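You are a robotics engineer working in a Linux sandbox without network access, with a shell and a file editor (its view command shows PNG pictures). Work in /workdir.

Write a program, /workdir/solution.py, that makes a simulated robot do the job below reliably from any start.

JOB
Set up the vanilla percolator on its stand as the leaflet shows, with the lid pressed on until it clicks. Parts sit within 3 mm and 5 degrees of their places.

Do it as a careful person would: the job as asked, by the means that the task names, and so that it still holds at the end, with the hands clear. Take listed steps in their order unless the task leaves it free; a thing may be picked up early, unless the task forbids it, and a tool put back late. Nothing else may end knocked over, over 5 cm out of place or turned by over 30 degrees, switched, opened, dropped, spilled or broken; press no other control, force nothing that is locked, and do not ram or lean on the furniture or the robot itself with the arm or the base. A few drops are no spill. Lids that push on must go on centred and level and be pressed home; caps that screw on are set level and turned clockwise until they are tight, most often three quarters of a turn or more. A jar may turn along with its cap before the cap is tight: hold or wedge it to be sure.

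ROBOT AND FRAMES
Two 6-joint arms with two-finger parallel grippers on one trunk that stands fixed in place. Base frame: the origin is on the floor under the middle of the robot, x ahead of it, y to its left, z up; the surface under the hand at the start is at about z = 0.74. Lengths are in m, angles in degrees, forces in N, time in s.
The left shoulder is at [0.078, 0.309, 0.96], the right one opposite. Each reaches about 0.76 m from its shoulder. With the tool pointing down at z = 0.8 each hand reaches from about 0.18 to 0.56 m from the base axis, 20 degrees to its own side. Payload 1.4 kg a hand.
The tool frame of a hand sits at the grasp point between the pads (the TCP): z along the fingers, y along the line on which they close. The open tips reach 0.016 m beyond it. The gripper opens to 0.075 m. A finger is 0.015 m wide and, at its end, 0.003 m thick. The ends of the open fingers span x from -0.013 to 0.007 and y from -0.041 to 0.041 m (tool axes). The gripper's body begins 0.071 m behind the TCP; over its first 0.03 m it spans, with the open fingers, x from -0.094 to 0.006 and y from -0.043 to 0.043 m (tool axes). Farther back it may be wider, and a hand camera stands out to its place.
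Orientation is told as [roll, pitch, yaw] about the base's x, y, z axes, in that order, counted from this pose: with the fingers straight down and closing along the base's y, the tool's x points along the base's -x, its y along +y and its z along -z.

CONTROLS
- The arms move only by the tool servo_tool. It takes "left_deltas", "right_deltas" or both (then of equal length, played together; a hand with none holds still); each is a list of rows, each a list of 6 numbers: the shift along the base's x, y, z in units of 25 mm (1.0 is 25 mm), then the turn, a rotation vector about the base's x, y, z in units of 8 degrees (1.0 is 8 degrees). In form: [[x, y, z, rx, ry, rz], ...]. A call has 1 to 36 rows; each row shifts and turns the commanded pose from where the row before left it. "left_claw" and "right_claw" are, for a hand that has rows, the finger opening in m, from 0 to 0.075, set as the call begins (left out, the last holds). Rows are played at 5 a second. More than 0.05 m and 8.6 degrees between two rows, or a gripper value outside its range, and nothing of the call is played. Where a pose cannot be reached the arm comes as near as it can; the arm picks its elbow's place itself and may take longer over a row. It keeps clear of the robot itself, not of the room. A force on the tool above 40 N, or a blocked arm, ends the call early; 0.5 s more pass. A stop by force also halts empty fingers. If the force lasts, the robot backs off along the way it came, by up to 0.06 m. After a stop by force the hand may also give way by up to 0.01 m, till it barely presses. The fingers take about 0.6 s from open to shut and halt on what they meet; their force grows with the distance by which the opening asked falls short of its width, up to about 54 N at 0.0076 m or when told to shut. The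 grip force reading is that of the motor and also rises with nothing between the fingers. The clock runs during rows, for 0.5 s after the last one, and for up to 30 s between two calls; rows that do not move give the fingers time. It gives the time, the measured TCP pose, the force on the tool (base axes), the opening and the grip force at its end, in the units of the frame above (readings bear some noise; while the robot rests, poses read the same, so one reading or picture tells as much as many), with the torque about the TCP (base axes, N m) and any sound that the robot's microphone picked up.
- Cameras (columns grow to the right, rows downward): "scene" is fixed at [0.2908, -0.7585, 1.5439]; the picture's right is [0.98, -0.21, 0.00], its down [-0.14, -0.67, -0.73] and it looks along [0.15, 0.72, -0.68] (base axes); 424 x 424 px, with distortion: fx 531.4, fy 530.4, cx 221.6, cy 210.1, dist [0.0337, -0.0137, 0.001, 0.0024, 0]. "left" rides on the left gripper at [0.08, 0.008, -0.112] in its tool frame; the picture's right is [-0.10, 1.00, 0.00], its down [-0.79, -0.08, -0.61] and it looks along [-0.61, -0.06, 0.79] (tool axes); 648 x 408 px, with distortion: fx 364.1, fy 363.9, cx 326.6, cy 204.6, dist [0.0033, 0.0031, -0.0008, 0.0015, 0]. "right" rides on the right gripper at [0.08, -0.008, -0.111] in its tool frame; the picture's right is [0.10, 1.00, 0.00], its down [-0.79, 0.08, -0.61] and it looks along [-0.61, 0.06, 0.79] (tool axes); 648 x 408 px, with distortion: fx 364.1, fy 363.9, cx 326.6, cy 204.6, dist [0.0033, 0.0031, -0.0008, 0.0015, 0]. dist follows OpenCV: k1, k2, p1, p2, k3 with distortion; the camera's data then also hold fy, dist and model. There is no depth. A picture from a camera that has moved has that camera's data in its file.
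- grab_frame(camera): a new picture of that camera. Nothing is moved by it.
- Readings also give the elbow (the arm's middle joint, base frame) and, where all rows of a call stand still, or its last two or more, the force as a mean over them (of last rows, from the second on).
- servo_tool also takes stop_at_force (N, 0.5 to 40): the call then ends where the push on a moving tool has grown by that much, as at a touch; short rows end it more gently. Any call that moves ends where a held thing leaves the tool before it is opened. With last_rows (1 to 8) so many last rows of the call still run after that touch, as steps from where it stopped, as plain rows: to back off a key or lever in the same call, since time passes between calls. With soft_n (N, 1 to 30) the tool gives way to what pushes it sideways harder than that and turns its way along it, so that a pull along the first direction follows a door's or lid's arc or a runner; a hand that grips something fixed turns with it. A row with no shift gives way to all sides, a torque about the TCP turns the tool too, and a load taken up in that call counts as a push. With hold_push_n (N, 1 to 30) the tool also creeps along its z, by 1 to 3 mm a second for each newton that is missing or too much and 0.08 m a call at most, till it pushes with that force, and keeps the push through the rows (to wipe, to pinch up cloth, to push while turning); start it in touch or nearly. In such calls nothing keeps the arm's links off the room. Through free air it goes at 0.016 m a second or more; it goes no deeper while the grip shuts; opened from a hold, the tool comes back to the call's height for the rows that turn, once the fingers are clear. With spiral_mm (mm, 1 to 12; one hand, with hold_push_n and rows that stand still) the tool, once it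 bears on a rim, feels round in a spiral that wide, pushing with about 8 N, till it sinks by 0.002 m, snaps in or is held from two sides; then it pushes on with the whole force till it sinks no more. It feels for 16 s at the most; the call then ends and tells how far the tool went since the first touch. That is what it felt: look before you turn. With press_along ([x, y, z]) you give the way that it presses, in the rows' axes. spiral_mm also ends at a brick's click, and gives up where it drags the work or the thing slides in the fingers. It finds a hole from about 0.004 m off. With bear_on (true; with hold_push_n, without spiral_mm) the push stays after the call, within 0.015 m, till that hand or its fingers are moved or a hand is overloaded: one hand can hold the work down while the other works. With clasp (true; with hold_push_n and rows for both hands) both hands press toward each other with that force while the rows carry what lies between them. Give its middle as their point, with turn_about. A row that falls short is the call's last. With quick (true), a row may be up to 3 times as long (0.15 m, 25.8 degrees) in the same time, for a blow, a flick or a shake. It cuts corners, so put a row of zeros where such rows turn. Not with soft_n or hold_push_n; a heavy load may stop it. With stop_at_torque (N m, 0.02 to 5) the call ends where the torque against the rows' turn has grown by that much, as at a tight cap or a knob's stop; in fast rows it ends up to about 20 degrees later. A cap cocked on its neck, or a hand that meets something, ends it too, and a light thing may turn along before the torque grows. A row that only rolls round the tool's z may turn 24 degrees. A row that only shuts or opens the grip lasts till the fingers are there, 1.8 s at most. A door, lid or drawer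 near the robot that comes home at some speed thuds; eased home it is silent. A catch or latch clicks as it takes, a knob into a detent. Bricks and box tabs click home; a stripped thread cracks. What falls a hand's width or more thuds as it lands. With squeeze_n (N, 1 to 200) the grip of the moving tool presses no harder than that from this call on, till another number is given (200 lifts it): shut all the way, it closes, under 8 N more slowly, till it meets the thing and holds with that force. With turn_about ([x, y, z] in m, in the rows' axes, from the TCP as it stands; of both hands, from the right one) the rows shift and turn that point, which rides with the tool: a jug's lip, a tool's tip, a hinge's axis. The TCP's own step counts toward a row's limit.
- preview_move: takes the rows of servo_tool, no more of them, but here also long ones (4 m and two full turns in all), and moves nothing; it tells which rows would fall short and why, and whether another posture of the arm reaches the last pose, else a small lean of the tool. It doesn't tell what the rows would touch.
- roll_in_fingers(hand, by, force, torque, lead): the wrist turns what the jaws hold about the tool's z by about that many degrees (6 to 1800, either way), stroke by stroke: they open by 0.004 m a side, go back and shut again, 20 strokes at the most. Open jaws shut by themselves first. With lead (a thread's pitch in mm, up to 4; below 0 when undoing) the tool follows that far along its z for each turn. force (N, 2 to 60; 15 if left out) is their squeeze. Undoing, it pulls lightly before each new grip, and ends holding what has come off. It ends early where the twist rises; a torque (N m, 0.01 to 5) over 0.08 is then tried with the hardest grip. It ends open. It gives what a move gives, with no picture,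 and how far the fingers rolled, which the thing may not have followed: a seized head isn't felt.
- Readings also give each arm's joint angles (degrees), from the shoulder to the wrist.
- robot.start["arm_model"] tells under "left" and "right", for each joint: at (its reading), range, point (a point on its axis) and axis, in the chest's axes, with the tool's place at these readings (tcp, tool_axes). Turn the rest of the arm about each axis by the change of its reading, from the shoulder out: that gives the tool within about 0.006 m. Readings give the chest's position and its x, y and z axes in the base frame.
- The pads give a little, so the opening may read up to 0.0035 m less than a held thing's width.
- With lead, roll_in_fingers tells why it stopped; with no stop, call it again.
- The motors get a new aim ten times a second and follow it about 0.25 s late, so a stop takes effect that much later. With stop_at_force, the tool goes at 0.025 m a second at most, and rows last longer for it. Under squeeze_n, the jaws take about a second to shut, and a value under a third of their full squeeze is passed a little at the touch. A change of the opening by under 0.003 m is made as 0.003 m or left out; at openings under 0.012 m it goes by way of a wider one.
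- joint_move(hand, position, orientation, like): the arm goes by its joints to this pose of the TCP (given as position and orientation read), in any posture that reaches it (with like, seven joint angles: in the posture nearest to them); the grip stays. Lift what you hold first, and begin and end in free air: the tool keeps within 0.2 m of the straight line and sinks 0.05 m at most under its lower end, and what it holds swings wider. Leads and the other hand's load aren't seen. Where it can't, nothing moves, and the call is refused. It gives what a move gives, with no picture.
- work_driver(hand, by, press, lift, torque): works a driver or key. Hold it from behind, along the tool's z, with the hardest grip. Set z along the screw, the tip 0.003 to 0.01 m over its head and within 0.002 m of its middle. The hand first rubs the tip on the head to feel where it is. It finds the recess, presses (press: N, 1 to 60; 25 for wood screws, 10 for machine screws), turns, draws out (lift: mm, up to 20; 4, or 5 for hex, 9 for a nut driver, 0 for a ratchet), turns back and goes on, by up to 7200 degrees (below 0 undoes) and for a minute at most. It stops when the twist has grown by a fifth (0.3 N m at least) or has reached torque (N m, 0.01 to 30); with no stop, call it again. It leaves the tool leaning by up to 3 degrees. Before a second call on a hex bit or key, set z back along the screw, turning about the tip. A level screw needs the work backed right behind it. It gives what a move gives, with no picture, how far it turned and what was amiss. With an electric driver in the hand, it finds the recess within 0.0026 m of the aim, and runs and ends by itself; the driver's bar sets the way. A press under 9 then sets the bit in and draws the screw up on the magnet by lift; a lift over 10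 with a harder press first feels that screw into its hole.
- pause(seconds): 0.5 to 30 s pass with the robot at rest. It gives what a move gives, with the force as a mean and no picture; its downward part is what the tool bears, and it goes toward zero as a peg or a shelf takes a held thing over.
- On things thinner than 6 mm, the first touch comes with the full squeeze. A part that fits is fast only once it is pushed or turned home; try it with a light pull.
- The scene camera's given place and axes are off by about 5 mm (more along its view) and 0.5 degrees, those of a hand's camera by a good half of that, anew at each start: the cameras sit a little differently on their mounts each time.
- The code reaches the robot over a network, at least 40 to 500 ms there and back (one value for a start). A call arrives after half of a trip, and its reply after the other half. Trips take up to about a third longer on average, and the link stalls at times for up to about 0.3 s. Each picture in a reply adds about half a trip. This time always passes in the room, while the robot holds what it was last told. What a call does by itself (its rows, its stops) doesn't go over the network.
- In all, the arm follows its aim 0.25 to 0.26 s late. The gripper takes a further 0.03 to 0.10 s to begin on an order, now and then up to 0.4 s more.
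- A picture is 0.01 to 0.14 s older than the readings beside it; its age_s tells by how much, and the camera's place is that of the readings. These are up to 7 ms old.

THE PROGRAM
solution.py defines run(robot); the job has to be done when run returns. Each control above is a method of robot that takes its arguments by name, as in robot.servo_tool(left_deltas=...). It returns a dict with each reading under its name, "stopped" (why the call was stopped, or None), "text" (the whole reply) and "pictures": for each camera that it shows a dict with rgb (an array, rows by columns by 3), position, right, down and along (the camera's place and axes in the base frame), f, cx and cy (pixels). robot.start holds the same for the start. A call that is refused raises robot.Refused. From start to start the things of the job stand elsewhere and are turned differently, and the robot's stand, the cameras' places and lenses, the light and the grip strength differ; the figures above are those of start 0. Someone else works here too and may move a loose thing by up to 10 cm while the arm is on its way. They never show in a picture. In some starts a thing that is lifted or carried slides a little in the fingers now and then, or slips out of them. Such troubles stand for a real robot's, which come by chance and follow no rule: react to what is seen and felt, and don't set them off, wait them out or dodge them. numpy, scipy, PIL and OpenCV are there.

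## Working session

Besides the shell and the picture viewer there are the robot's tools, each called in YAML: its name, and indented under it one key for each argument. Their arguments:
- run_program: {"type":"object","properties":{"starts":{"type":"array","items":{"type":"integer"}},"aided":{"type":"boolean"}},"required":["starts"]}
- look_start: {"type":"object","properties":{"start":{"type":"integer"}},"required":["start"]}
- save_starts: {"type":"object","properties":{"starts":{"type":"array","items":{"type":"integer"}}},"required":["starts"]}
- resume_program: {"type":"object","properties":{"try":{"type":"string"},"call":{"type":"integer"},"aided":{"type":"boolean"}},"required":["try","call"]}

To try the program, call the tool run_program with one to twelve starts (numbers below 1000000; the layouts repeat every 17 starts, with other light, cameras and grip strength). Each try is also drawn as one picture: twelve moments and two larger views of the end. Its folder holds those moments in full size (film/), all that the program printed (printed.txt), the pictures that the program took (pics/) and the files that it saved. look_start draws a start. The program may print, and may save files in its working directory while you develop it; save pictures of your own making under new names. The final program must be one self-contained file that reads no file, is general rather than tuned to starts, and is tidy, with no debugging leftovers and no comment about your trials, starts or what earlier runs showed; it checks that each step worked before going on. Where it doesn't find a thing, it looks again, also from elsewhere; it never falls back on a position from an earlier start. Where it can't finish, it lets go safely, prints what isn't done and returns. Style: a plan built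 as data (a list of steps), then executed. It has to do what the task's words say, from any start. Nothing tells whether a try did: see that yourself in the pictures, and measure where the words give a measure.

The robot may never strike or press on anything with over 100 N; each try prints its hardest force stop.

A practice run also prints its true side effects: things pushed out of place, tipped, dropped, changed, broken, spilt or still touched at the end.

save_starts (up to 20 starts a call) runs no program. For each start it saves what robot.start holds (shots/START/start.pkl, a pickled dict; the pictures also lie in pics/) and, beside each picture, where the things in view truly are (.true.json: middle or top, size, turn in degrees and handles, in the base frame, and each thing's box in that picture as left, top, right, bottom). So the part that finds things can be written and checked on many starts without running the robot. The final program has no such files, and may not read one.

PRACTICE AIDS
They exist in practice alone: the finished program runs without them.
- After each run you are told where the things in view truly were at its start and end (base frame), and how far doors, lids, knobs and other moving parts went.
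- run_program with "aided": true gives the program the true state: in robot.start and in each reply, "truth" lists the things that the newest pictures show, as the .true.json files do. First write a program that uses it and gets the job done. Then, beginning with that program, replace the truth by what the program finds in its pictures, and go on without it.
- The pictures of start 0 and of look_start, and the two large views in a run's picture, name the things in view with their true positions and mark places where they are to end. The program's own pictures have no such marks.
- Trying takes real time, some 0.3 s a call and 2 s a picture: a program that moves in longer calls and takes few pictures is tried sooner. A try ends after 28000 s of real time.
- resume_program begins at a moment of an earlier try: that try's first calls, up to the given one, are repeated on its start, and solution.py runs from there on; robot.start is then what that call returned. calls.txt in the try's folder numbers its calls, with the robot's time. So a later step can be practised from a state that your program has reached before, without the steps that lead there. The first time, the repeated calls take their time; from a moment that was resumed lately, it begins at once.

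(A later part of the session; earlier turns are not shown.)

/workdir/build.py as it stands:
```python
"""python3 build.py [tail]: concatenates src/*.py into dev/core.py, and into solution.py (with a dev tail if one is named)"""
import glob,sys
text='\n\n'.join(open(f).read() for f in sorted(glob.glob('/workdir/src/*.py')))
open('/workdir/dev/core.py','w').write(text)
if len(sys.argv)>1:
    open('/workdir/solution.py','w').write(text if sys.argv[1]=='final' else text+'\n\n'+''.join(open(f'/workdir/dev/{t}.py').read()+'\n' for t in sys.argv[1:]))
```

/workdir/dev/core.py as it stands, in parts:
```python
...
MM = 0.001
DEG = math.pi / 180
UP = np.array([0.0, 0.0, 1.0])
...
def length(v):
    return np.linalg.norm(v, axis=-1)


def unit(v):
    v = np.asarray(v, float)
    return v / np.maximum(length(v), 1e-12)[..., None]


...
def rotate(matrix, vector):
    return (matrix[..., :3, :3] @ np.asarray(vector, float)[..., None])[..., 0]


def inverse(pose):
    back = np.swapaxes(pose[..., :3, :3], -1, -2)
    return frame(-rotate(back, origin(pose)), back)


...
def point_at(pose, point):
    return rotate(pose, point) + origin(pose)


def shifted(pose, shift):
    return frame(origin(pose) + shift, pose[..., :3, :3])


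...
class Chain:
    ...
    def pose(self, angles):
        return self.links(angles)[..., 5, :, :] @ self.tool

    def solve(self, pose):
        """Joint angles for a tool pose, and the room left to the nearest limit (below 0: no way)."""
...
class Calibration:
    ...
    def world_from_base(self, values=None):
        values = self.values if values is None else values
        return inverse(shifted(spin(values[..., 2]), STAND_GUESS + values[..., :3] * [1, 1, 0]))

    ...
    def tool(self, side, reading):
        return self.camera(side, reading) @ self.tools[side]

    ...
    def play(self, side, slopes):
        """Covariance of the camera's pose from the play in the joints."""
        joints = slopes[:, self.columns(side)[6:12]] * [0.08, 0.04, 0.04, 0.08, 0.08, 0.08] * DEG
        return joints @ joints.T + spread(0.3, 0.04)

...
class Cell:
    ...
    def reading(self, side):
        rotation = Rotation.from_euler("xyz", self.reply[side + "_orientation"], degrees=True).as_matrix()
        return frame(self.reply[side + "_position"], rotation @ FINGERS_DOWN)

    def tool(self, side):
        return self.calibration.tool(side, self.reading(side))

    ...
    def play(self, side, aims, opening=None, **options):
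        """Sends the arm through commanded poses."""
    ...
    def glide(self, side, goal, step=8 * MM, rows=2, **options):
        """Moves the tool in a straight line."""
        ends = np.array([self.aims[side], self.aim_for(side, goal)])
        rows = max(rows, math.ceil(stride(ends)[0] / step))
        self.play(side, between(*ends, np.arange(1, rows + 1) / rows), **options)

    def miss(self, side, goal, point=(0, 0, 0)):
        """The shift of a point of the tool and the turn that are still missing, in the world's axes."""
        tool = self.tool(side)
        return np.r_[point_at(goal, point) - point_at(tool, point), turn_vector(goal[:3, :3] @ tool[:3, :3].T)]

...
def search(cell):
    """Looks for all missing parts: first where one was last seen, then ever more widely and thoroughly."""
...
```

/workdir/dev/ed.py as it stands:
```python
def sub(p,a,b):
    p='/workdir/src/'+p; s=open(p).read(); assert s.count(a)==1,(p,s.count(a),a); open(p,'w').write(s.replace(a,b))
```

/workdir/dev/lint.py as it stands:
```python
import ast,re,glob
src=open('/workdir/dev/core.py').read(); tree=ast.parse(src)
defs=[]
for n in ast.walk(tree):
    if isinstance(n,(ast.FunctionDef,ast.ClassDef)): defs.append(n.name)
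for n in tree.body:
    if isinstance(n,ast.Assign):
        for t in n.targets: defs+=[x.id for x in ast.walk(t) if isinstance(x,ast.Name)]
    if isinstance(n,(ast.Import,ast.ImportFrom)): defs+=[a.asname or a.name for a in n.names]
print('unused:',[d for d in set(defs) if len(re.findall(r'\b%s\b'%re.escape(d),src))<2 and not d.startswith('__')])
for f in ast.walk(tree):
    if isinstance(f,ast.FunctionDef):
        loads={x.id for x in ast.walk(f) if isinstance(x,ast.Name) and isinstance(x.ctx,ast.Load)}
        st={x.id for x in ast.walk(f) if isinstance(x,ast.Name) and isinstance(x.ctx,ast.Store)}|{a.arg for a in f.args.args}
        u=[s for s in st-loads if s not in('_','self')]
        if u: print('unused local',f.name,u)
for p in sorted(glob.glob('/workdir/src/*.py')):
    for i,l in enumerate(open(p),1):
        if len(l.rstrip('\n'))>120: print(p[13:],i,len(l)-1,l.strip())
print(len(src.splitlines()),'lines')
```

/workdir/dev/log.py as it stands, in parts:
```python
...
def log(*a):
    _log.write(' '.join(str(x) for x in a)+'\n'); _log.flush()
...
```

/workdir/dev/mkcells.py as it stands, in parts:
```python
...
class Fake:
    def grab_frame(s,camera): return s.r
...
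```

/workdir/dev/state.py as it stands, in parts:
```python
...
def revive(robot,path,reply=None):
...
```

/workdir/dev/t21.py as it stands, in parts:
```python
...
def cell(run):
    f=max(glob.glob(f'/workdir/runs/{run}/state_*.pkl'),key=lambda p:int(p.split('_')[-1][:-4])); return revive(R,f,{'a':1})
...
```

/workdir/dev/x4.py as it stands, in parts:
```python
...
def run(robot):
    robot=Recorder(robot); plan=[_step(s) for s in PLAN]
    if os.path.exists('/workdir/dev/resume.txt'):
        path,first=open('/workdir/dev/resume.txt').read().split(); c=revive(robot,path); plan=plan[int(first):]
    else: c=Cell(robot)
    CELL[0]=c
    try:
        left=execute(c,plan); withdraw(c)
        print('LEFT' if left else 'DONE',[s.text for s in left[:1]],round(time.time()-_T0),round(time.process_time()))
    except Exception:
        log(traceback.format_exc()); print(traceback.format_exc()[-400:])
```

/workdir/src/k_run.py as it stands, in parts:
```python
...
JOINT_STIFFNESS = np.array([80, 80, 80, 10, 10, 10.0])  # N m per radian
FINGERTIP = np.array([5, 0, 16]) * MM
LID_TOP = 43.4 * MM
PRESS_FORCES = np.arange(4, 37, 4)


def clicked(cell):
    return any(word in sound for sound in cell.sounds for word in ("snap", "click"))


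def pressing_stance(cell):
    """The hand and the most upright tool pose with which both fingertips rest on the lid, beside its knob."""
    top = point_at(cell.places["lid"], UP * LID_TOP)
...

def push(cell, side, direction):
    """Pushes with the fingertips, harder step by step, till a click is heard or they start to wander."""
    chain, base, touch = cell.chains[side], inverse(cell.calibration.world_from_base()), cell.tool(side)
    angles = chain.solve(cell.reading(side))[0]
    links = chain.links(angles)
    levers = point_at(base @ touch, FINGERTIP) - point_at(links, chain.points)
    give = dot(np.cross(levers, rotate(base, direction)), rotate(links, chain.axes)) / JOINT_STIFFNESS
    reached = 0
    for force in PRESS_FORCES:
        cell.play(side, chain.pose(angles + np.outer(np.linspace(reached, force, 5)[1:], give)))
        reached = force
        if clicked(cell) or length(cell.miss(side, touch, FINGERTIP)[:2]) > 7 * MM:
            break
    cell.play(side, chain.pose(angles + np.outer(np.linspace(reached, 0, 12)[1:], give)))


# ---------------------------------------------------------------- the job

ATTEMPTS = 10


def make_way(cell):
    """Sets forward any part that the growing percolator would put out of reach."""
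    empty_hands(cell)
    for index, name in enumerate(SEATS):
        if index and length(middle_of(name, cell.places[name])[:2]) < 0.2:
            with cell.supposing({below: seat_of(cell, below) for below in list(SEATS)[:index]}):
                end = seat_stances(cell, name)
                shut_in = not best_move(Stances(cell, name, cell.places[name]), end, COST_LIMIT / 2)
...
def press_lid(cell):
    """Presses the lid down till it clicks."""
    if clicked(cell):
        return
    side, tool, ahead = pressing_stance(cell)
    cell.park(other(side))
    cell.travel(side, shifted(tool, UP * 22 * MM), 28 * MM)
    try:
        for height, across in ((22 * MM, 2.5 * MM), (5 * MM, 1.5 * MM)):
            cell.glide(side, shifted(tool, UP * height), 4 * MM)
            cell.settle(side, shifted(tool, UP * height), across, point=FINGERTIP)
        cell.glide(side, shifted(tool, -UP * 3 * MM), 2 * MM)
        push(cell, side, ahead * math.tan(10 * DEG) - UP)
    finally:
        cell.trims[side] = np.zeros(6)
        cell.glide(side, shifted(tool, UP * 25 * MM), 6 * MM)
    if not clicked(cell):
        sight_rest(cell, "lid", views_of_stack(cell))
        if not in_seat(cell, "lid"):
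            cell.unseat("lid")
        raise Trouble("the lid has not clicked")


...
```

```bash
cd /workdir; ls runs/030_start214 runs/030_start214/pics | head -30; tail -32 runs/030_start214/calls.txt | cut -c1-260; echo; tail -26 runs/030_start213/calls.txt | cut -c1-200
```

```text
runs/030_start214:
calls.txt
film
film.png
pics
printed.txt
solution.py

runs/030_start214/pics:
000_left.json
000_left.png
000_right.json
000_right.png
000_scene.json
000_scene.png
004_right.json
004_right.png
006_right.json
006_right.png
009_right.json
009_right.png
011_right.json
011_right.png
014_right.json
014_right.png
016_right.json
016_right.png
021_left.json
021_left.png
023_left.json
253 528.3 s grab_frame
254 528.8 s grab_frame
255 530.7 s servo_tool
256 532.2 s servo_tool
257 533.6 s servo_tool
258 535.1 s servo_tool
259 536.6 s servo_tool
260 538.4 s servo_tool
261 541.3 s servo_tool
262 541.6 s grab_frame
263 542.2 s grab_frame
264 547.8 s servo_tool
265 550.2 s servo_tool
266 551.5 s servo_tool
267 553.3 s servo_tool
268 554.8 s servo_tool
269 556.3 s servo_tool
270 558.1 s servo_tool
271 559.8 s servo_tool
272 561.5 s servo_tool
273 563.1 s servo_tool
274 564.8 s servo_tool
275 566.4 s servo_tool
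276 569.5 s servo_tool
277 571.2 s servo_tool
278 575.3 s servo_tool
279 580.7 s servo_tool
280 581.0 s grab_frame
281 586.5 s servo_tool
282 589.7 s servo_tool
283 590.0 s grab_frame
284 593.5 s servo_tool

275 464.6 s servo_tool
276 465.8 s servo_tool
277 467.3 s servo_tool
278 469.9 s servo_tool
279 470.0 s grab_frame
280 470.2 s grab_frame
281 475.2 s servo_tool
282 477.2 s servo_tool
283 478.1 s servo_tool
284 479.4 s servo_tool
285 480.9 s servo_tool
286 482.1 s servo_tool
287 483.7 s servo_tool
288 485.1 s servo_tool
289 486.5 s servo_tool
290 487.9 s servo_tool
291 489.3 s servo_tool
292 492.3 s servo_tool
293 493.7 s servo_tool
294 498.1 s servo_tool
295 502.8 s servo_tool
296 502.9 s grab_frame
297 507.4 s servo_tool
298 510.7 s servo_tool
299 510.8 s grab_frame
300 514.2 s servo_tool
```

View /workdir/runs/030_start214/film.png

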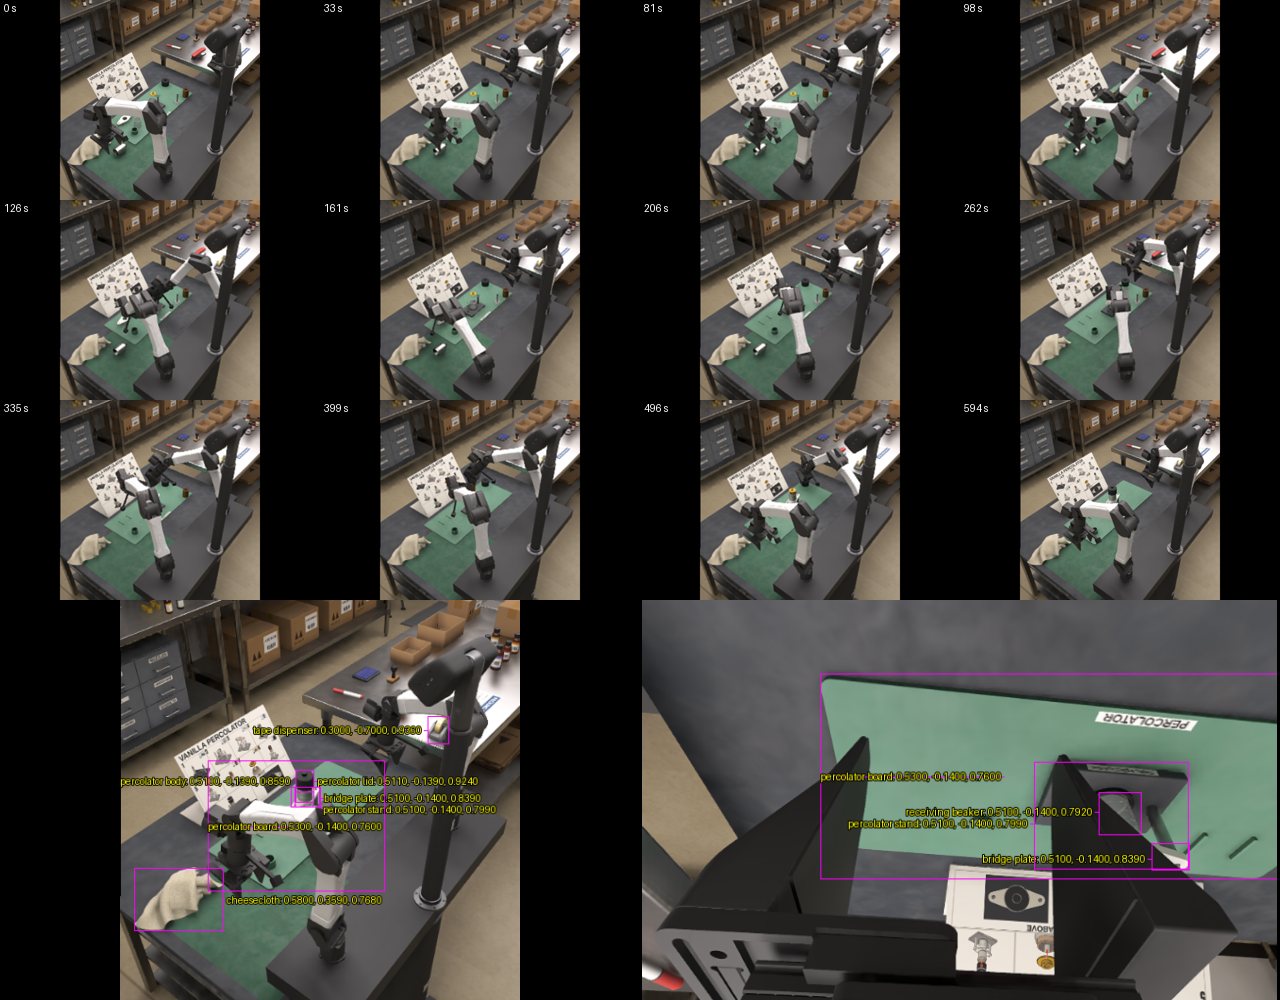

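```bash
cd /workdir; cp solution.py dev/final_030.py; cat > solution.py <<'EOF'
def run(robot):
    r = robot.start
    print(r["text"][:1500])
    print({k: v for k, v in r.items() if k not in ("pictures", "text", "arm_model", "truth") and not k.startswith(("left", "right", "chest"))})
    for cam in ("scene", "left", "right"):
        p = robot.grab_frame(camera=cam)
        print(cam, [(t["name"], t["centre"], t.get("tilt")) for t in p.get("truth", []) if "percolator l" in t["name"] or "body" in t["name"]])
EOF
grep -h -B14 -A4 "heard: snap" runs/027_start146/log.txt | cut -c1-200
```

```text
===== press the lid till it clicks
#360 t742 l travel n26 [-210.3 465.4 207.9] lag [-0.0 -2.3 -4.1] F [0.7, 0.3, 1.0] w74.6 
#361 t745 r travel n8 [-12.5 -5.6 230.7] lag [-0.6 -1.7 1.4] F [-3.2, -1.4, -1.4] w27.5 
#362 t746 r press_lid n2 [-12.5 -5.6 230.8] lag [-0.6 -1.7 1.5] F [-2.3, -0.5, -1.3] w27.5 
#363 t748 r press_lid n5 [-12.1 -5.6 211.6] lag [-0.2 -1.6 -0.6] F [2.3, 1.2, 0.5] w27.5 
#364 t749 r settle n3 [-12.1 -4.6 210.1] lag [-0.2 -2.0 -2.2] F [2.8, 1.5, 0.4] w27.5 
#365 t751 r settle n3 [-12.6 -4.1 210.2] lag [-0.8 -2.0 -4.4] F [-0.6, 0.1, -0.8] w27.5 
#366 t752 r settle n3 [-11.3 -3.3 213.7] lag [-0.0 -1.4 -3.1] F [-1.3, -0.2, -1.0] w27.5 
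#367 t754 r press_lid n4 [-11.4 -3.3 209.7] lag [-0.1 -1.4 0.9] F [1.2, 0.8, 2.1] w27.5 
-- push
#368 t755 r push n4 [-10.8 -5.1 209.2] lag [ 1.9 -0.6 12.7] F [-1.5, -0.8, 2.8] w27.5 
#369 t757 r push n4 [-10.0 -4.1 208.5] lag [ 4.5 1.6 25.1] F [0.7, -0.4, 9.2] w27.5 
#370 t759 r push n4 [ -9.1 -5.6 208.3] lag [ 7.5 1.6 37.9] F [1.8, 0.8, 12.8] w27.5 
#371 t760 r push n4 [ -9.5 -3.7 207.4] lag [ 9.5 4.9 50.0] F [-6.9, -2.4, 11.8] w27.5 
#372 t762 r push n4 [ -9.4 -5.0 206.1] lag [12.5 5.2 61.5] F [0.1, 0.2, 19.7] w27.5  heard: snap
#373 t765 r push n11 [-11.2 -4.4 208.6] lag [ 0.2 -1.1 -1.1] F [0.3, 1.2, 0.5] w27.5 
#374 t767 r press_lid n4 [-11.8 -4.5 234.0] lag [ 0.1 -0.6 1.7] F [-3.5, -1.1, -2.2] w27.5 
===== check the percolator
#375 t771 r travel n16 [-210.0 -191.8 213.4] lag [0.8 0.5 1.4] F [1.3, 0.2, 0.4] w27.5 
```

resume_program:
  try: "030_start214"
  call: 275
  aided: true

```text
start 214: the program ran to its end; ended at 568 s after 3 calls; force stops 0; side effects: perc lid is still touched; picture: runs/031_start214/film.png
truly, at the start (base frame, m): receiving beaker middle [0.489, 0.046, 0.776], turned -90.0 degrees; bridge plate middle [0.59, 0.06, 0.76], turned -90.0 degrees; percolator body middle [0.426, 0.258, 0.767], turned 167.0 degrees; stemmed sieve middle [0.423, -0.306, 0.789], turned -140.0 degrees; vanilla basket middle [0.413, -0.397, 0.78], turned 80.0 degrees; spreader disc middle [0.621, -0.273, 0.754], turned 71.0 degrees; percolator lid middle [0.618, -0.419, 0.776], turned 123.0 degrees; tape dispenser middle [0.3, -0.7, 0.936], turned 90.0 degrees; stapler middle [0.51, -0.71, 0.916], turned 80.0 degrees; stapler arm middle [0.51, -0.709, 0.941], turned to -0.0 degrees (shut 0.0, open 9.0); cheesecloth middle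 [0.58, 0.359, 0.768], its own corners [[0.564, 0.34, 0.749], [0.523, 0.251, 0.744], [0.556, 0.423, 0.77], [0.62, 0.507, 0.741]], 21% lying open
truly, at the end (base frame, m): bridge plate middle [0.51, -0.14, 0.839], turned -90.0 degrees; percolator body middle [0.512, -0.139, 0.859], turned -25.0 degrees; percolator lid middle [0.517, -0.138, 0.923], turned 159.0 degrees; percolator stand middle [0.51, -0.14, 0.799], turned -90.0 degrees; percolator board middle [0.53, -0.14, 0.76], turned -90.0 degrees; percolator leaflet middle [0.795, -0.103, 0.873], turned -90.0 degrees; cheesecloth middle [0.58, 0.359, 0.768], its own corners [[0.564, 0.34, 0.749], [0.523, 0.251, 0.744], [0.556, 0.423, 0.77], [0.62, 0.507, 0.741]], 21% lying open
truly, parts that move: stapler arm turns from 0 (shut) to 9 (open) degrees: -0 at the start, -0 to -0 on the way, -0 at the end
time: 566.4
left_position: [0.3042, 0.3283, 0.9568]
left_orientation: [-1.6, -8.3, -1.0]
left_wrist_force: [1.1, -0.5, 0.2]
left_moment: [-0.01, 0.01, -0.01]
left_grip_width: 0.0749
left_gripper_force: 0.1
left_joint angles: [-7.1, -3.4, 0.0, 112.3, 63.1, 87.2, -8.0]
left_elbow: [0.0642, 0.3, 1.2243]
right_position: [0.5085, -0.1477, 0.951]
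right_orientation: [-0.1, -19.6, 22.7]
right_wrist_force: [-7.5, -2.4, 16.7]
right_moment: [0.11, -0.06, -0.01]
right_grip_width: 0.0281
right_gripper_force: 0.1
right_joint angles: [18.7, 38.3, 0.0, 59.7, 62.4, 88.7, -3.8]
right_elbow: [0.2339, -0.2411, 1.1671]
right joints allow a turn about the tool's z of: [120.0, -110.0]
chest position: [-0.0005, -0.0, 0.96]
chest axes: [[1.0, 0.0, 0.0004], [0.0, 1.0, 0.0], [-0.0004, 0.0, 1.0]]
{'stopped': None, 'time': 566.4}
scene [('percolator body', [0.512, -0.139, 0.859], 4), ('percolator lid', [0.517, -0.138, 0.923], 4), ('percolator leaflet', [0.795, -0.103, 0.873], 0)]
left [('percolator body', [0.512, -0.139, 0.859], 4), ('percolator lid', [0.517, -0.138, 0.923], 4), ('percolator leaflet', [0.795, -0.103, 0.873], 0)]
right [('percolator body', [0.512, -0.139, 0.859], 4), ('percolator lid', [0.517, -0.138, 0.923], 4), ('percolator leaflet', [0.795, -0.103, 0.873], 0)]
```

resume_program:
  try: "030_start214"
  call: 276
  aided: true

```text
start 214: the program ran to its end; ended at 571 s after 3 calls; force stops 0; side effects: perc lid is still touched; picture: runs/032_start214/film.png
truly, at the start (base frame, m): receiving beaker middle [0.489, 0.046, 0.776], turned -90.0 degrees; bridge plate middle [0.59, 0.06, 0.76], turned -90.0 degrees; percolator body middle [0.426, 0.258, 0.767], turned 167.0 degrees; stemmed sieve middle [0.423, -0.306, 0.789], turned -140.0 degrees; vanilla basket middle [0.413, -0.397, 0.78], turned 80.0 degrees; spreader disc middle [0.621, -0.273, 0.754], turned 71.0 degrees; percolator lid middle [0.618, -0.419, 0.776], turned 123.0 degrees; tape dispenser middle [0.3, -0.7, 0.936], turned 90.0 degrees; stapler middle [0.51, -0.71, 0.916], turned 80.0 degrees; stapler arm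 middle [0.51, -0.709, 0.941], turned to -0.0 degrees (shut 0.0, open 9.0); cheesecloth middle [0.58, 0.359, 0.768], its own corners [[0.564, 0.34, 0.749], [0.523, 0.251, 0.744], [0.556, 0.423, 0.77], [0.62, 0.507, 0.741]], 21% lying open
truly, at the end (base frame, m): bridge plate middle [0.51, -0.14, 0.839], turned -90.0 degrees; percolator body middle [0.51, -0.139, 0.859], turned -25.0 degrees; percolator lid middle [0.511, -0.139, 0.924], turned 158.0 degrees; percolator stand middle [0.51, -0.14, 0.799], turned -90.0 degrees; percolator board middle [0.53, -0.14, 0.76], turned -90.0 degrees; percolator leaflet middle [0.795, -0.103, 0.873], turned -90.0 degrees; cheesecloth middle [0.58, 0.359, 0.768], its own corners [[0.564, 0.34, 0.749], [0.523, 0.251, 0.744], [0.556, 0.423, 0.77], [0.62, 0.507, 0.741]], 21% lying open
truly, parts that move: stapler arm turns from 0 (shut) to 9 (open) degrees: -0 at the start, -0 to -0 on the way, -0 at the end
time: 569.5
left_position: [0.3042, 0.3283, 0.9567]
left_orientation: [-1.6, -8.3, -1.0]
left_wrist_force: [1.2, -0.4, 0.3]
left_moment: [-0.01, 0.01, -0.01]
left_grip_width: 0.0749
left_gripper_force: 0.1
left_joint angles: [-7.0, -3.5, 0.0, 112.3, 63.1, 87.2, -8.0]
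left_elbow: [0.0642, 0.3, 1.2243]
right_position: [0.5015, -0.1465, 0.9535]
right_orientation: [0.4, -18.5, 22.8]
right_wrist_force: [-2.4, -0.6, -0.1]
right_moment: [-0.01, -0.03, 0.02]
right_grip_width: 0.0281
right_gripper_force: 0.1
right_joint angles: [18.9, 37.9, 0.0, 59.7, 63.9, 88.3, -3.7]
right_elbow: [0.2319, -0.2411, 1.1681]
right joints allow a turn about the tool's z of: [120.0, -110.0]
chest position: [-0.0001, -0.0, 0.96]
chest axes: [[1.0, 0.0, 0.0], [0.0, 1.0, 0.0], [0.0, 0.0, 1.0]]
{'stopped': None, 'time': 569.5}
scene [('percolator body', [0.51, -0.139, 0.859], 0), ('percolator lid', [0.511, -0.139, 0.924], 0), ('percolator leaflet', [0.795, -0.103, 0.873], 0)]
left [('percolator body', [0.51, -0.139, 0.859], 0), ('percolator lid', [0.511, -0.139, 0.924], 0), ('percolator leaflet', [0.795, -0.103, 0.873], 0)]
right [('percolator body', [0.51, -0.139, 0.859], 0), ('percolator lid', [0.511, -0.139, 0.924], 0), ('percolator leaflet', [0.795, -0.103, 0.873], 0)]
```

resume_program:
  try: "030_start214"
  call: 274
  aided: true

```text
start 214: the program ran to its end; ended at 567 s after 3 calls; force stops 0; side effects: perc lid is still touched; picture: runs/033_start214/film.png
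truly, at the start (base frame, m): receiving beaker middle [0.489, 0.046, 0.776], turned -90.0 degrees; bridge plate middle [0.59, 0.06, 0.76], turned -90.0 degrees; percolator body middle [0.426, 0.258, 0.767], turned 167.0 degrees; stemmed sieve middle [0.423, -0.306, 0.789], turned -140.0 degrees; vanilla basket middle [0.413, -0.397, 0.78], turned 80.0 degrees; spreader disc middle [0.621, -0.273, 0.754], turned 71.0 degrees; percolator lid middle [0.618, -0.419, 0.776], turned 123.0 degrees; tape dispenser middle [0.3, -0.7, 0.936], turned 90.0 degrees; stapler middle [0.51, -0.71, 0.916], turned 80.0 degrees; stapler arm middle [0.51, -0.709, 0.941], turned to -0.0 degrees (shut 0.0, open 9.0); cheesecloth middle [0.58, 0.359, 0.768], its own corners [[0.564, 0.34, 0.749], [0.523, 0.251, 0.744], [0.556, 0.423, 0.77], [0.62, 0.507, 0.741]], 21% lying open
truly, at the end (base frame, m): bridge plate middle [0.51, -0.14, 0.839], turned -90.0 degrees; percolator body middle [0.511, -0.139, 0.859], turned -25.0 degrees; percolator lid middle [0.512, -0.139, 0.923], turned 159.0 degrees; percolator stand middle [0.51, -0.14, 0.799], turned -90.0 degrees; percolator board middle [0.53, -0.14, 0.76], turned -90.0 degrees; percolator leaflet middle [0.795, -0.103, 0.873], turned -90.0 degrees; cheesecloth middle [0.58, 0.359, 0.768], its own corners [[0.564, 0.34, 0.749], [0.523, 0.251, 0.744], [0.556, 0.423, 0.77], [0.62, 0.507, 0.741]], 21% lying open
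truly, parts that move: stapler arm turns from 0 (shut) to 9 (open) degrees: -0 at the start, -0 to -0 on the way, -0 at the end
time: 564.8
left_position: [0.3043, 0.3282, 0.9568]
left_orientation: [-1.6, -8.3, -1.0]
left_wrist_force: [1.0, -0.4, 0.2]
left_moment: [-0.01, 0.01, -0.02]
left_grip_width: 0.0749
left_gripper_force: 0.1
left_joint angles: [-7.0, -3.4, 0.0, 112.3, 63.1, 87.2, -8.0]
left_elbow: [0.0642, 0.3, 1.2243]
right_position: [0.5028, -0.1471, 0.9514]
right_orientation: [0.2, -18.5, 22.9]
right_wrist_force: [-2.4, -0.7, 15.0]
right_moment: [0.04, 0.03, 0.02]
right_grip_width: 0.0281
right_gripper_force: 0.1
right_joint angles: [18.9, 38.1, 0.0, 59.9, 63.5, 88.5, -3.8]
right_elbow: [0.2329, -0.2411, 1.1681]
right joints allow a turn about the tool's z of: [120.0, -110.0]
chest position: [-0.0004, -0.0, 0.96]
chest axes: [[1.0, 0.0, 0.0003], [0.0, 1.0, 0.0], [-0.0003, 0.0, 1.0]]
{'stopped': None, 'time': 564.8}
scene [('percolator body', [0.511, -0.139, 0.859], 1), ('percolator lid', [0.512, -0.139, 0.923], 1), ('percolator leaflet', [0.795, -0.103, 0.873], 0)]
left [('percolator body', [0.511, -0.139, 0.859], 1), ('percolator lid', [0.512, -0.139, 0.923], 0), ('percolator leaflet', [0.795, -0.103, 0.873], 0)]
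right [('percolator body', [0.511, -0.139, 0.859], 1), ('percolator lid', [0.512, -0.139, 0.923], 0), ('percolator leaflet', [0.795, -0.103, 0.873], 0)]
```

```bash
cd /workdir; cat > solution.py <<'EOF'
def run(robot):
    r = robot.start
    print([l for l in r["text"].splitlines() if not l.startswith(("left", "chest"))])
    print({k: v for k, v in r.items() if k not in ("pictures", "text", "arm_model", "truth") and not k.startswith(("left", "right", "chest"))})
    p = robot.grab_frame(camera="scene")
    print([t for t in p.get("truth", []) if "percolator lid" in t["name"] or "body" in t["name"]])
EOF
grep -h -o "heard: .*" runs/0[12]*/log.txt | sort | uniq -c
```

```text
     66 heard: snap
     25 heard: thud
```

resume_program:
  try: "030_start214"
  call: 277
  aided: true

```text
start 214: the program ran to its end; ended at 572 s after 1 calls; force stops 0; side effects: none; picture: runs/034_start214/film.png
truly, at the start (base frame, m): receiving beaker middle [0.489, 0.046, 0.776], turned -90.0 degrees; bridge plate middle [0.59, 0.06, 0.76], turned -90.0 degrees; percolator body middle [0.426, 0.258, 0.767], turned 167.0 degrees; stemmed sieve middle [0.423, -0.306, 0.789], turned -140.0 degrees; vanilla basket middle [0.413, -0.397, 0.78], turned 80.0 degrees; spreader disc middle [0.621, -0.273, 0.754], turned 71.0 degrees; percolator lid middle [0.618, -0.419, 0.776], turned 123.0 degrees; tape dispenser middle [0.3, -0.7, 0.936], turned 90.0 degrees; stapler middle [0.51, -0.71, 0.916], turned 80.0 degrees; stapler arm middle [0.51, -0.709, 0.941], turned to -0.0 degrees (shut 0.0, open 9.0); cheesecloth middle [0.58, 0.359, 0.768], its own corners [[0.564, 0.34, 0.749], [0.523, 0.251, 0.744], [0.556, 0.423, 0.77], [0.62, 0.507, 0.741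]], 21% lying open
truly, at the end (base frame, m): bridge plate middle [0.51, -0.14, 0.839], turned -90.0 degrees; percolator body middle [0.51, -0.139, 0.859], turned -25.0 degrees; percolator lid middle [0.511, -0.139, 0.924], turned 158.0 degrees; percolator stand middle [0.51, -0.14, 0.799], turned -90.0 degrees; percolator board middle [0.53, -0.14, 0.76], turned -90.0 degrees; percolator leaflet middle [0.795, -0.103, 0.873], turned -90.0 degrees; cheesecloth middle [0.58, 0.359, 0.768], its own corners [[0.564, 0.34, 0.749], [0.523, 0.251, 0.744], [0.556, 0.423, 0.77], [0.62, 0.507, 0.741]], 21% lying open
truly, parts that move: stapler arm turns from 0 (shut) to 9 (open) degrees: -0 at the start, -0 to -0 on the way, -0 at the end
['time: 571.2', 'right_position: [0.5014, -0.1469, 0.9768]', 'right_orientation: [0.4, -18.4, 22.8]', 'right_wrist_force: [-0.7, 0.0, -0.7]', 'right_moment: [-0.01, -0.04, 0.0]', 'right_grip_width: 0.0281', 'right_gripper_force: 0.0', 'right_joint angles: [18.9, 39.2, 0.0, 52.2, 70.3, 88.3, -3.7]', 'right_elbow: [0.2369, -0.2391, 1.1651]', "right joints allow a turn about the tool's z of: [120.0, -110.0]", 'heard: snap']
{'stopped': None, 'time': 571.2, 'heard': 'snap'}
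[{'name': 'percolator body', 'centre': [0.51, -0.139, 0.859], 'size': [0.058, 0.058, 0.09], 'yaw': -25.0, 'tilt': 0, 'foot_top_z': [0.814, 0.904]}, {'name': 'percolator lid', 'centre': [0.511, -0.139, 0.924], 'size': [0.059, 0.059, 0.057], 'yaw': 158.0, 'tilt': 0, 'foot_top_z': [0.895, 0.952]}]
```

resume_program:
  try: "030_start213"
  call: 291
  aided: true

```text
start 213: the program ran to its end; ended at 489 s after 1 calls; force stops 0; side effects: perc lid is still touched; picture: runs/035_start213/film.png
truly, at the start (base frame, m): receiving beaker middle [0.482, 0.062, 0.776], turned -166.0 degrees; bridge plate middle [0.59, 0.11, 0.76], turned -90.0 degrees; percolator body middle [0.358, 0.218, 0.785], turned -131.0 degrees; stemmed sieve middle [0.374, -0.087, 0.786], turned -3.0 degrees; vanilla basket middle [0.48, -0.296, 0.78], turned -19.0 degrees; spreader disc middle [0.612, -0.205, 0.754], turned -15.0 degrees; percolator lid middle [0.608, -0.364, 0.776], turned 73.0 degrees; tape dispenser middle [0.3, -0.65, 0.936], turned 90.0 degrees; stapler arm middle [0.51, -0.659, 0.941], turned to -0.0 degrees (shut 0.0, open 9.0); stapler middle [0.51, -0.66, 0.916], turned 80.0 degrees; cheesecloth middle [0.58, 0.409, 0.768], its own corners [[0.564, 0.39, 0.749], [0.523, 0.301, 0.744], [0.556, 0.473, 0.77], [0.62, 0.557, 0.741]], 21% lying open
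truly, at the end (base frame, m): receiving beaker middle [0.511, -0.089, 0.792], turned -143.0 degrees; bridge plate middle [0.51, -0.089, 0.839], turned -90.0 degrees; percolator body middle [0.511, -0.089, 0.859], turned 158.0 degrees; percolator lid middle [0.511, -0.089, 0.922], turned 107.0 degrees; percolator stand middle [0.51, -0.09, 0.799], turned -90.0 degrees; percolator board middle [0.53, -0.09, 0.76], turned -90.0 degrees; percolator leaflet middle [0.813, -0.153, 0.873], turned -89.0 degrees; cheesecloth middle [0.58, 0.409, 0.768], its own corners [[0.564, 0.39, 0.749], [0.523, 0.301, 0.744], [0.556, 0.473, 0.77], [0.62, 0.557, 0.741]], 21% lying open
truly, parts that move: stapler arm turns from 0 (shut) to 9 (open) degrees: -0 at the start, -0 to -0 on the way, -0 at the end
['time: 489.3', 'right_position: [0.5026, -0.0921, 0.9549]', 'right_orientation: [-2.4, -20.6, 28.6]', 'right_wrist_force: [-3.8, -1.7, 14.1]', 'right_moment: [0.01, 0.08, 0.0]', 'right_grip_width: 0.0296', 'right_gripper_force: 0.1', 'right_joint angles: [25.9, 41.7, 0.0, 53.4, 64.1, 91.4, -2.5]', 'right_elbow: [0.236, -0.215, 1.1571]', "right joints allow a turn about the tool's z of: [120.0, -120.0]", 'heard: snap']
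{'stopped': None, 'time': 489.3, 'heard': 'snap'}
[{'name': 'percolator body', 'centre': [0.511, -0.089, 0.859], 'size': [0.058, 0.058, 0.09], 'yaw': 158.0, 'tilt': 0, 'foot_top_z': [0.814, 0.904]}, {'name': 'percolator lid', 'centre': [0.511, -0.089, 0.922], 'size': [0.059, 0.059, 0.057], 'yaw': 107.0, 'tilt': 0, 'foot_top_z': [0.894, 0.951]}]
```

```bash
cd /workdir; cp dev/final_030.py solution.py; cat > dev/t49.py <<'EOF'
"""presses: steps, wander"""
import glob,re,os,numpy as np
for run in sorted(glob.glob('../runs/02[2-9]_*')):
    if not os.path.exists(run+'/log.txt'): continue
    L=open(run+'/log.txt').read().splitlines()
    for i,l in enumerate(L):
        if l!='-- push': continue
        vec=lambda s:np.array(re.search(r'\[([^\]]*)\]',s)[1].replace(',',' ').split(),float)
        p0=vec(L[i-1]); out=[]; j=i+1
        while j<len(L) and re.search(r' n4 ',L[j]):
            d=vec(L[j])-p0; out.append((d,vec(L[j][L[j].index(' F '):]),'snap' in L[j])); j+=1
        late='snap' in L[j]+L[j+1]
        side=L[i-1].split()[2]
        a=-p0[:2]/np.linalg.norm(p0[:2])
        ins=[x for x in L[j:] if 'sight_rest' in x][:2]; before=[x for x in L[:i] if 'sight_rest lid' in x][-1]; bb=[x for x in L[:i] if ' views body' in x][-1]
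        z=lambda s:vec(s[s.index(']',s.index('/['))+1:])[2]
        print(os.path.basename(run)[:3],os.path.basename(run)[9:],side,'p0',p0.round(0),'steps',len(out),'snap' if out[-1][2] else 'NONE','LATE' if late else '','dx',' '.join('%.1f'%o[0][0] for o in out),'dy %.1f dz %.1f'%tuple(out[-1][0][1:]),'Fz %.0f'%out[-1][1][2],'gap %.1f -> %.1f'%(z(before)-z(bb),z(ins[0])-z(ins[1]) if len(ins)>1 else 0))
EOF
cd dev; python3 t49.py
```

```text
022 86 r p0 [-11.  -5. 209.] steps 4 snap  dx -1.3 -0.7 -0.8 -1.3 dy 1.1 dz -4.7 Fz 11 gap 80.4 -> 80.2
022 87 l p0 [-12.   6. 210.] steps 4 snap  dx 0.6 0.3 0.3 0.2 dy 0.9 dz -5.3 Fz 14 gap 80.9 -> 80.1
022 88 r p0 [-12.  -4. 210.] steps 3 snap  dx -1.1 -0.6 -1.0 dy 0.7 dz -3.3 Fz 9 gap 80.4 -> 78.9
022 89 r p0 [-11.  -5. 210.] steps 4 NONE  dx 1.1 2.3 2.7 5.4 dy -2.8 dz -2.2 Fz 13 gap 80.4 -> 1.1
022 89 r p0 [-10.  -6. 210.] steps 5 snap  dx 0.8 2.6 3.4 2.6 3.4 dy -2.5 dz -3.6 Fz 16 gap 80.3 -> 80.2
022 90 l p0 [-12.   6. 209.] steps 5 snap  dx 0.1 0.4 -0.5 -0.8 -0.9 dy 1.1 dz -9.8 Fz 19 gap 81.2 -> 80.3
022 91 r p0 [-12.  -4. 210.] steps 3 snap  dx -0.1 -0.4 -0.5 dy 0.1 dz -4.0 Fz 12 gap 80.7 -> 80.3
022 92 r p0 [-12.  -7. 209.] steps 5 snap  dx -0.3 -0.4 -0.4 -0.7 -0.9 dy -1.3 dz -4.5 Fz 18 gap 80.8 -> 80.2
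022 95 r p0 [-12.  -4. 210.] steps 4 snap  dx 1.3 2.9 3.3 3.3 dy -0.9 dz -2.8 Fz 14 gap 80.8 -> 80.1
022 96 r p0 [-10.  -6. 210.] steps 4 snap  dx 0.1 -0.2 -0.7 -0.1 dy -0.2 dz -6.1 Fz 12 gap 80.9 -> 80.4
022 99 r p0 [-13.  -6. 209.] steps 4 snap  dx 1.0 0.7 0.7 0.8 dy -0.1 dz -5.9 Fz 14 gap 80.8 -> 80.2
025 104 l p0 [-12.   6. 209.] steps 5 snap  dx -0.1 -0.3 -0.2 0.2 -1.4 dy -0.3 dz -6.7 Fz 16 gap 81.1 -> 80.2
025 105 r p0 [-13.  -5. 210.] steps 5 snap  dx 0.3 0.3 0.2 0.0 0.4 dy -1.1 dz -5.3 Fz 17 gap 80.7 -> 80.1
025 106 r p0 [ -9.  -6. 209.] steps 5 snap  dx 0.3 1.0 1.1 1.7 1.8 dy -0.2 dz -4.0 Fz 15 gap 80.9 -> 80.3
025 110 r p0 [-11.  -8. 210.] steps 5 snap  dx -0.9 -1.0 -1.4 -1.5 -1.6 dy 1.6 dz -6.5 Fz 17 gap 80.7 -> 80.2
025 111 r p0 [-11.  -5. 209.] steps 4 snap  dx 1.0 0.9 1.1 0.5 dy -0.6 dz -4.0 Fz 14 gap 80.8 -> 79.3
025 112 r p0 [-12.  -4. 209.] steps 5 snap  dx 1.1 1.9 3.6 6.5 5.1 dy 0.5 dz -2.6 Fz 19 gap 80.4 -> 78.3
025 114 r p0 [-11.  -4. 210.] steps 5 snap  dx -0.3 -0.1 -0.3 -1.0 -0.4 dy -0.4 dz -5.4 Fz 18 gap 80.9 -> 80.2
025 115 r p0 [-10.  -8. 210.] steps 5 snap  dx -2.3 -2.1 -2.8 -3.0 -2.1 dy 1.4 dz -7.5 Fz 18 gap 80.9 -> 80.3
025 116 r p0 [-13.  -3. 210.] steps 4 snap  dx 1.0 1.2 0.8 -0.2 dy -0.1 dz -5.6 Fz 13 gap 80.7 -> 80.2
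025 117 r p0 [-11.  -5. 210.] steps 5 snap  dx -1.3 -0.9 -1.1 -0.6 -1.1 dy 1.6 dz -4.9 Fz 18 gap 80.8 -> 80.1
025 118 r p0 [-12.  -7. 210.] steps 4 snap  dx -0.1 -0.1 0.2 -0.6 dy 1.6 dz -3.9 Fz 12 gap 80.6 -> 80.1
026 102 r p0 [-12.  -9. 210.] steps 5 snap  dx 0.3 1.3 1.5 1.3 1.3 dy -1.2 dz -3.7 Fz 16 gap 80.7 -> 80.2
026 119 r p0 [-12.  -6. 210.] steps 5 snap  dx -0.1 -0.1 0.2 0.0 -1.1 dy -0.7 dz -4.2 Fz 19 gap 80.8 -> 80.1
026 120 r p0 [-10.  -4. 210.] steps 5 snap  dx 0.1 -0.4 0.5 0.6 0.1 dy 1.3 dz -5.5 Fz 16 gap 80.5 -> 80.1
026 121 l p0 [-12.   6. 209.] steps 4 snap  dx -0.2 0.4 0.7 -0.9 dy 0.4 dz -5.5 Fz 12 gap 80.4 -> 78.9
026 122 r p0 [-12.  -4. 209.] steps 4 snap  dx -0.1 0.1 -1.0 -0.4 dy -0.2 dz -4.2 Fz 15 gap 80.8 -> 80.0
026 123 r p0 [-11.  -5. 210.] steps 4 snap  dx 1.0 2.4 2.1 1.2 dy 1.4 dz -3.3 Fz 13 gap 80.6 -> 80.3
026 126 r p0 [-13.  -8. 210.] steps 5 snap  dx 0.2 -0.2 0.1 -0.1 -0.3 dy -0.7 dz -5.0 Fz 18 gap 80.6 -> 80.3
026 127 r p0 [-11.  -8. 209.] steps 5 snap  dx -0.6 -0.4 0.1 -0.5 -0.1 dy 0.1 dz -5.4 Fz 19 gap 80.9 -> 80.2
026 129 r p0 [-12.  -4. 210.] steps 4 snap  dx -0.7 -0.3 -0.7 -1.5 dy 2.1 dz -3.1 Fz 15 gap 80.4 -> 80.2
026 130 r p0 [-10.  -5. 209.] steps 5 snap  dx -1.0 -0.9 0.0 -1.3 -0.2 dy -0.3 dz -6.4 Fz 15 gap 80.8 -> 80.3
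026 133 r p0 [-12.  -4. 209.] steps 5 snap  dx -1.0 -0.9 -1.4 -1.5 -1.1 dy 0.7 dz -6.3 Fz 17 gap 81.0 -> 80.3
026 192 l p0 [-13.   6. 209.] steps 5 snap  dx -0.8 -0.1 -0.3 -1.0 -1.7 dy 1.9 dz -9.4 Fz 15 gap 81.3 -> 80.3
027 137 r p0 [-13.  -5. 210.] steps 4 snap  dx -0.1 0.1 -0.2 -0.1 dy 0.4 dz -5.0 Fz 13 gap 80.7 -> 77.6
027 139 r p0 [-12.  -4. 209.] steps 4 snap  dx 0.1 -0.4 -0.8 -0.8 dy 0.0 dz -4.5 Fz 14 gap 80.8 -> 80.2
027 146 r p0 [-11.  -3. 210.] steps 5 snap  dx 0.6 1.4 2.3 1.9 2.0 dy -1.7 dz -3.6 Fz 20 gap 80.8 -> 80.3
027 154 r p0 [-12.  -5. 209.] steps 5 snap  dx 0.2 0.5 0.7 0.2 0.1 dy 0.1 dz -5.8 Fz 16 gap 80.7 -> 80.1
027 156 r p0 [-12.  -5. 209.] steps 4 snap  dx 0.3 0.4 0.5 -0.3 dy -0.8 dz -4.2 Fz 12 gap 80.5 -> 78.2
027 95 r p0 [-12.  -4. 210.] steps 4 snap  dx 0.9 1.4 2.3 2.7 dy -2.5 dz -3.1 Fz 16 gap 80.4 -> 78.3
028 136 r p0 [-14.  -8. 209.] steps 5 snap  dx 1.2 2.0 2.3 2.2 2.4 dy -1.6 dz -3.4 Fz 19 gap 81.1 -> 80.1
028 138 l p0 [-12.   5. 210.] steps 5 snap  dx 0.0 -0.4 -0.2 -0.5 -0.4 dy 0.4 dz -5.9 Fz 18 gap 80.3 -> 78.6
028 142 r p0 [-12.  -4. 210.] steps 5 snap  dx 0.4 0.1 -0.4 -0.8 -0.3 dy 0.7 dz -5.6 Fz 16 gap 80.5 -> 78.6
028 143 r p0 [-12.  -7. 209.] steps 4 snap  dx 0.6 0.6 1.4 1.8 dy -1.5 dz -3.7 Fz 14 gap 80.9 -> 80.2
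028 149 r p0 [-10.  -8. 209.] steps 5 snap  dx 0.2 -1.3 -0.7 -1.4 -1.2 dy 1.4 dz -6.9 Fz 18 gap 80.8 -> 80.3
028 150 r p0 [-12.  -3. 210.] steps 5 snap  dx 1.9 1.7 1.9 1.1 1.6 dy -0.5 dz -6.6 Fz 18 gap 81.1 -> 80.5
028 163 r p0 [-14.  -5. 209.] steps 3 snap  dx 0.0 -0.2 0.2 dy -0.6 dz -2.6 Fz 13 gap 80.9 -> 80.2
029 159 r p0 [-11.  -2. 209.] steps 3 snap  dx -0.8 -0.2 -0.5 dy -1.2 dz -3.4 Fz 11 gap 80.5 -> 80.2
029 160 r p0 [-13.  -8. 210.] steps 4 snap  dx 1.2 1.5 4.2 4.1 dy -2.2 dz -3.5 Fz 16 gap 80.8 -> 80.5
029 161 r p0 [-11.  -6. 209.] steps 3 snap  dx 0.0 -1.0 -0.4 dy -0.2 dz -3.5 Fz 10 gap 80.2 -> 80.3
029 162 r p0 [-10.  -7. 209.] steps 5 snap  dx 0.9 1.2 0.8 1.1 0.1 dy 1.2 dz -4.9 Fz 17 gap 80.4 -> 80.3
029 165 r p0 [-12.  -2. 209.] steps 4 snap  dx -0.3 -0.2 -1.0 -0.4 dy -0.5 dz -5.0 Fz 15 gap 80.8 -> 80.4
029 166 r p0 [-10.  -8. 209.] steps 4 snap  dx -0.2 -0.6 -0.7 -0.9 dy 0.4 dz -5.5 Fz 16 gap 80.3 -> 80.4
029 174 r p0 [-10.  -6. 210.] steps 5 snap  dx -0.1 0.1 0.0 1.1 0.8 dy -0.9 dz -4.1 Fz 20 gap 81.1 -> 80.3
```

```bash
cd /workdir/dev; cat > _e.py <<'EOF'
from ed import sub
import re
s=open('../src/k_run.py').read()
a=s.index('def push(cell'); b=s.index('# ---------------------------------------------------------------- the job')
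s=s[:a]+'''def push(cell, side, direction):
    """Pushes with the fingertips, harder step by step, and steers against their drift. Tells whether the lid is home:
    it has clicked under the push, or it had clicked before and bears the full push without another sound."""
    chain, base, touch = cell.chains[side], inverse(cell.calibration.world_from_base()), cell.tool(side)
    angles = chain.solve(cell.reading(side))[0]
    links = chain.links(angles)
    levers = point_at(base @ touch, FINGERTIP) - point_at(links, chain.points)
    give = (np.cross(rotate(links, chain.axes), levers) @ base[:3, :3]).T / JOINT_STIFFNESS
    forces, steering, earlier = [np.zeros(3)], np.zeros(3), len(cell.sounds)

    def bear(force, rows):
        cell.play(side, chain.pose(angles + np.linspace(forces[-1], force, rows + 1)[1:] @ give))
        forces.append(force)

    for size in PRESS_FORCES:
        last = clicked(cell.sounds[earlier:])
        bear(size * direction + steering, 4)
        drift = cell.miss(side, touch, FINGERTIP)[:3] * [1, 1, 0]
        if last or length(drift) > MOST_DRIFT:
            break
        steering += STEERING * unit(drift) * max(0, length(drift) - 1.5 * MM)
    home = clicked(cell.sounds if size == PRESS_FORCES[-1] else cell.sounds[earlier:]) and length(drift) < MOST_DRIFT
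    earlier = len(cell.sounds)
    bear(forces[0], 11)
    return home and not clicked(cell.sounds[earlier:])


'''+s[b:]
open('../src/k_run.py','w').write(s)
sub('k_run.py','''PRESS_FORCES = np.arange(4, 37, 4)


def clicked(cell):
    return any(word in sound for sound in cell.sounds for word in ("snap", "click"))
''','''PRESS_FORCES = np.arange(4, 37, 4)
PRESS_SLANT = 7 * DEG  # from the fingertips toward the line between the posts, on which the plate can rock
STEERING = 0.5 / MM  # N per m of drift
MOST_DRIFT = 10 * MM


def clicked(sounds):
    return any(word in sound for sound in sounds for word in ("snap", "click"))
''')
sub('k_run.py','''    """Presses the lid down till it clicks."""
    if clicked(cell):
        return
''','''    """Presses the lid down till it clicks. A click as the fingers leave means that it has sprung back."""
''')
sub('k_run.py','''        push(cell, side, ahead * math.tan(10 * DEG) - UP)
    finally:
        cell.trims[side] = np.zeros(6)
        cell.glide(side, shifted(tool, UP * 25 * MM), 6 * MM)
    if not clicked(cell):
''','''        home = push(cell, side, ahead * math.tan(PRESS_SLANT) - UP)
    finally:
        cell.trims[side], earlier = np.zeros(6), len(cell.sounds)
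        cell.glide(side, shifted(tool, UP * 25 * MM), 6 * MM)
    if not home or clicked(cell.sounds[earlier:]):
''')
sub('k_run.py','the lid has not clicked','the lid has not clicked home')
EOF
python3 _e.py; rm _e.py
python3 - <<'EOF'
s=open('/workdir/dev/log.py').read()
s=s.replace("""        path,first=open('/workdir/dev/resume.txt').read().split(); c=revive(robot,path); plan=plan[int(first):]""",
"""        _,path,first=next(l.split() for l in open('/workdir/dev/resume.txt') if os.getcwd().endswith('start'+l.split()[0])); c=revive(robot,path); plan=plan[int(first):]""")
open('/workdir/dev/log.py','w').write(s)
EOF
cd ..; python3 build.py; cd dev; python3 lint.py; cat x4.py | head -20; cd ..; for r in 022_start89 025_start112 029_start160 027_start95 025_start115 026_start192; do echo $r $(grep -A1 "===== press the lid" runs/$r/log.txt | sed -n 2p | cut -c1-20) $(ls runs/$r/state_* | xargs -n1 basename | sort -t_ -k2 -n | tail -3); done
```

```text
unused: []
unused local edges ['eye']
2458 lines
import os
def _step(step):
    def action(c,*parts):
        log('=====',step.text); pickle.dump(state_of(c),open('state_%d.pkl'%c.robot.n,'wb')); step.action(c,*parts)
    return Step(step.text,action,step.parts)
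for _n in ('take','set_down','check_ends','push','drag_disc'):
    def _w(f,n):
        def g(*a,**k): log('--',n); return f(*a,**k)
        return g
    G[_n]=_w(G[_n],_n)
wrap(G,'best_relay',lambda m,c,a,b:log('RELAY',a.name,m and '%s cost %.1f to %s'%(m.side,m.cost,pose_txt(m.goal))))
print=lambda *a,_p=print:(log('PRINT',*a),_p(*a))
def run(robot):
    robot=Recorder(robot); plan=[_step(s) for s in PLAN]
    if os.path.exists('/workdir/dev/resume.txt'):
        path,first=open('/workdir/dev/resume.txt').read().split(); c=revive(robot,path); plan=plan[int(first):]
    else: c=Cell(robot)
    CELL[0]=c
    try:
        left=execute(c,plan); withdraw(c)
022_start89 #305 t574 l travel n state_304.pkl state_323.pkl state_335.pkl
025_start112 #281 t538 l travel n state_249.pkl state_280.pkl state_296.pkl
029_start160 #494 t1000 l travel state_454.pkl state_493.pkl state_506.pkl
027_start95 #302 t617 l travel n state_263.pkl state_301.pkl state_313.pkl
025_start115 #295 t566 l travel n state_256.pkl state_294.pkl state_309.pkl
026_start192 #314 t575 r travel n state_260.pkl state_313.pkl state_333.pkl
```

```bash
cd /workdir; cat > dev/x11.py <<'EOF'
def clicked(sounds,_c=clicked): return sounds is CELL[0].sounds and _c(sounds)
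EOF
cat > dev/resume.txt <<'EOF'
89 /workdir/runs/022_start89/state_304.pkl 9
112 /workdir/runs/025_start112/state_280.pkl 9
160 /workdir/runs/029_start160/state_493.pkl 9
95 /workdir/runs/027_start95/state_301.pkl 9
115 /workdir/runs/025_start115/state_294.pkl 9
192 /workdir/runs/026_start192/state_313.pkl 9
EOF
python3 build.py state rec log x4 x11
```

```text
(no output)
```

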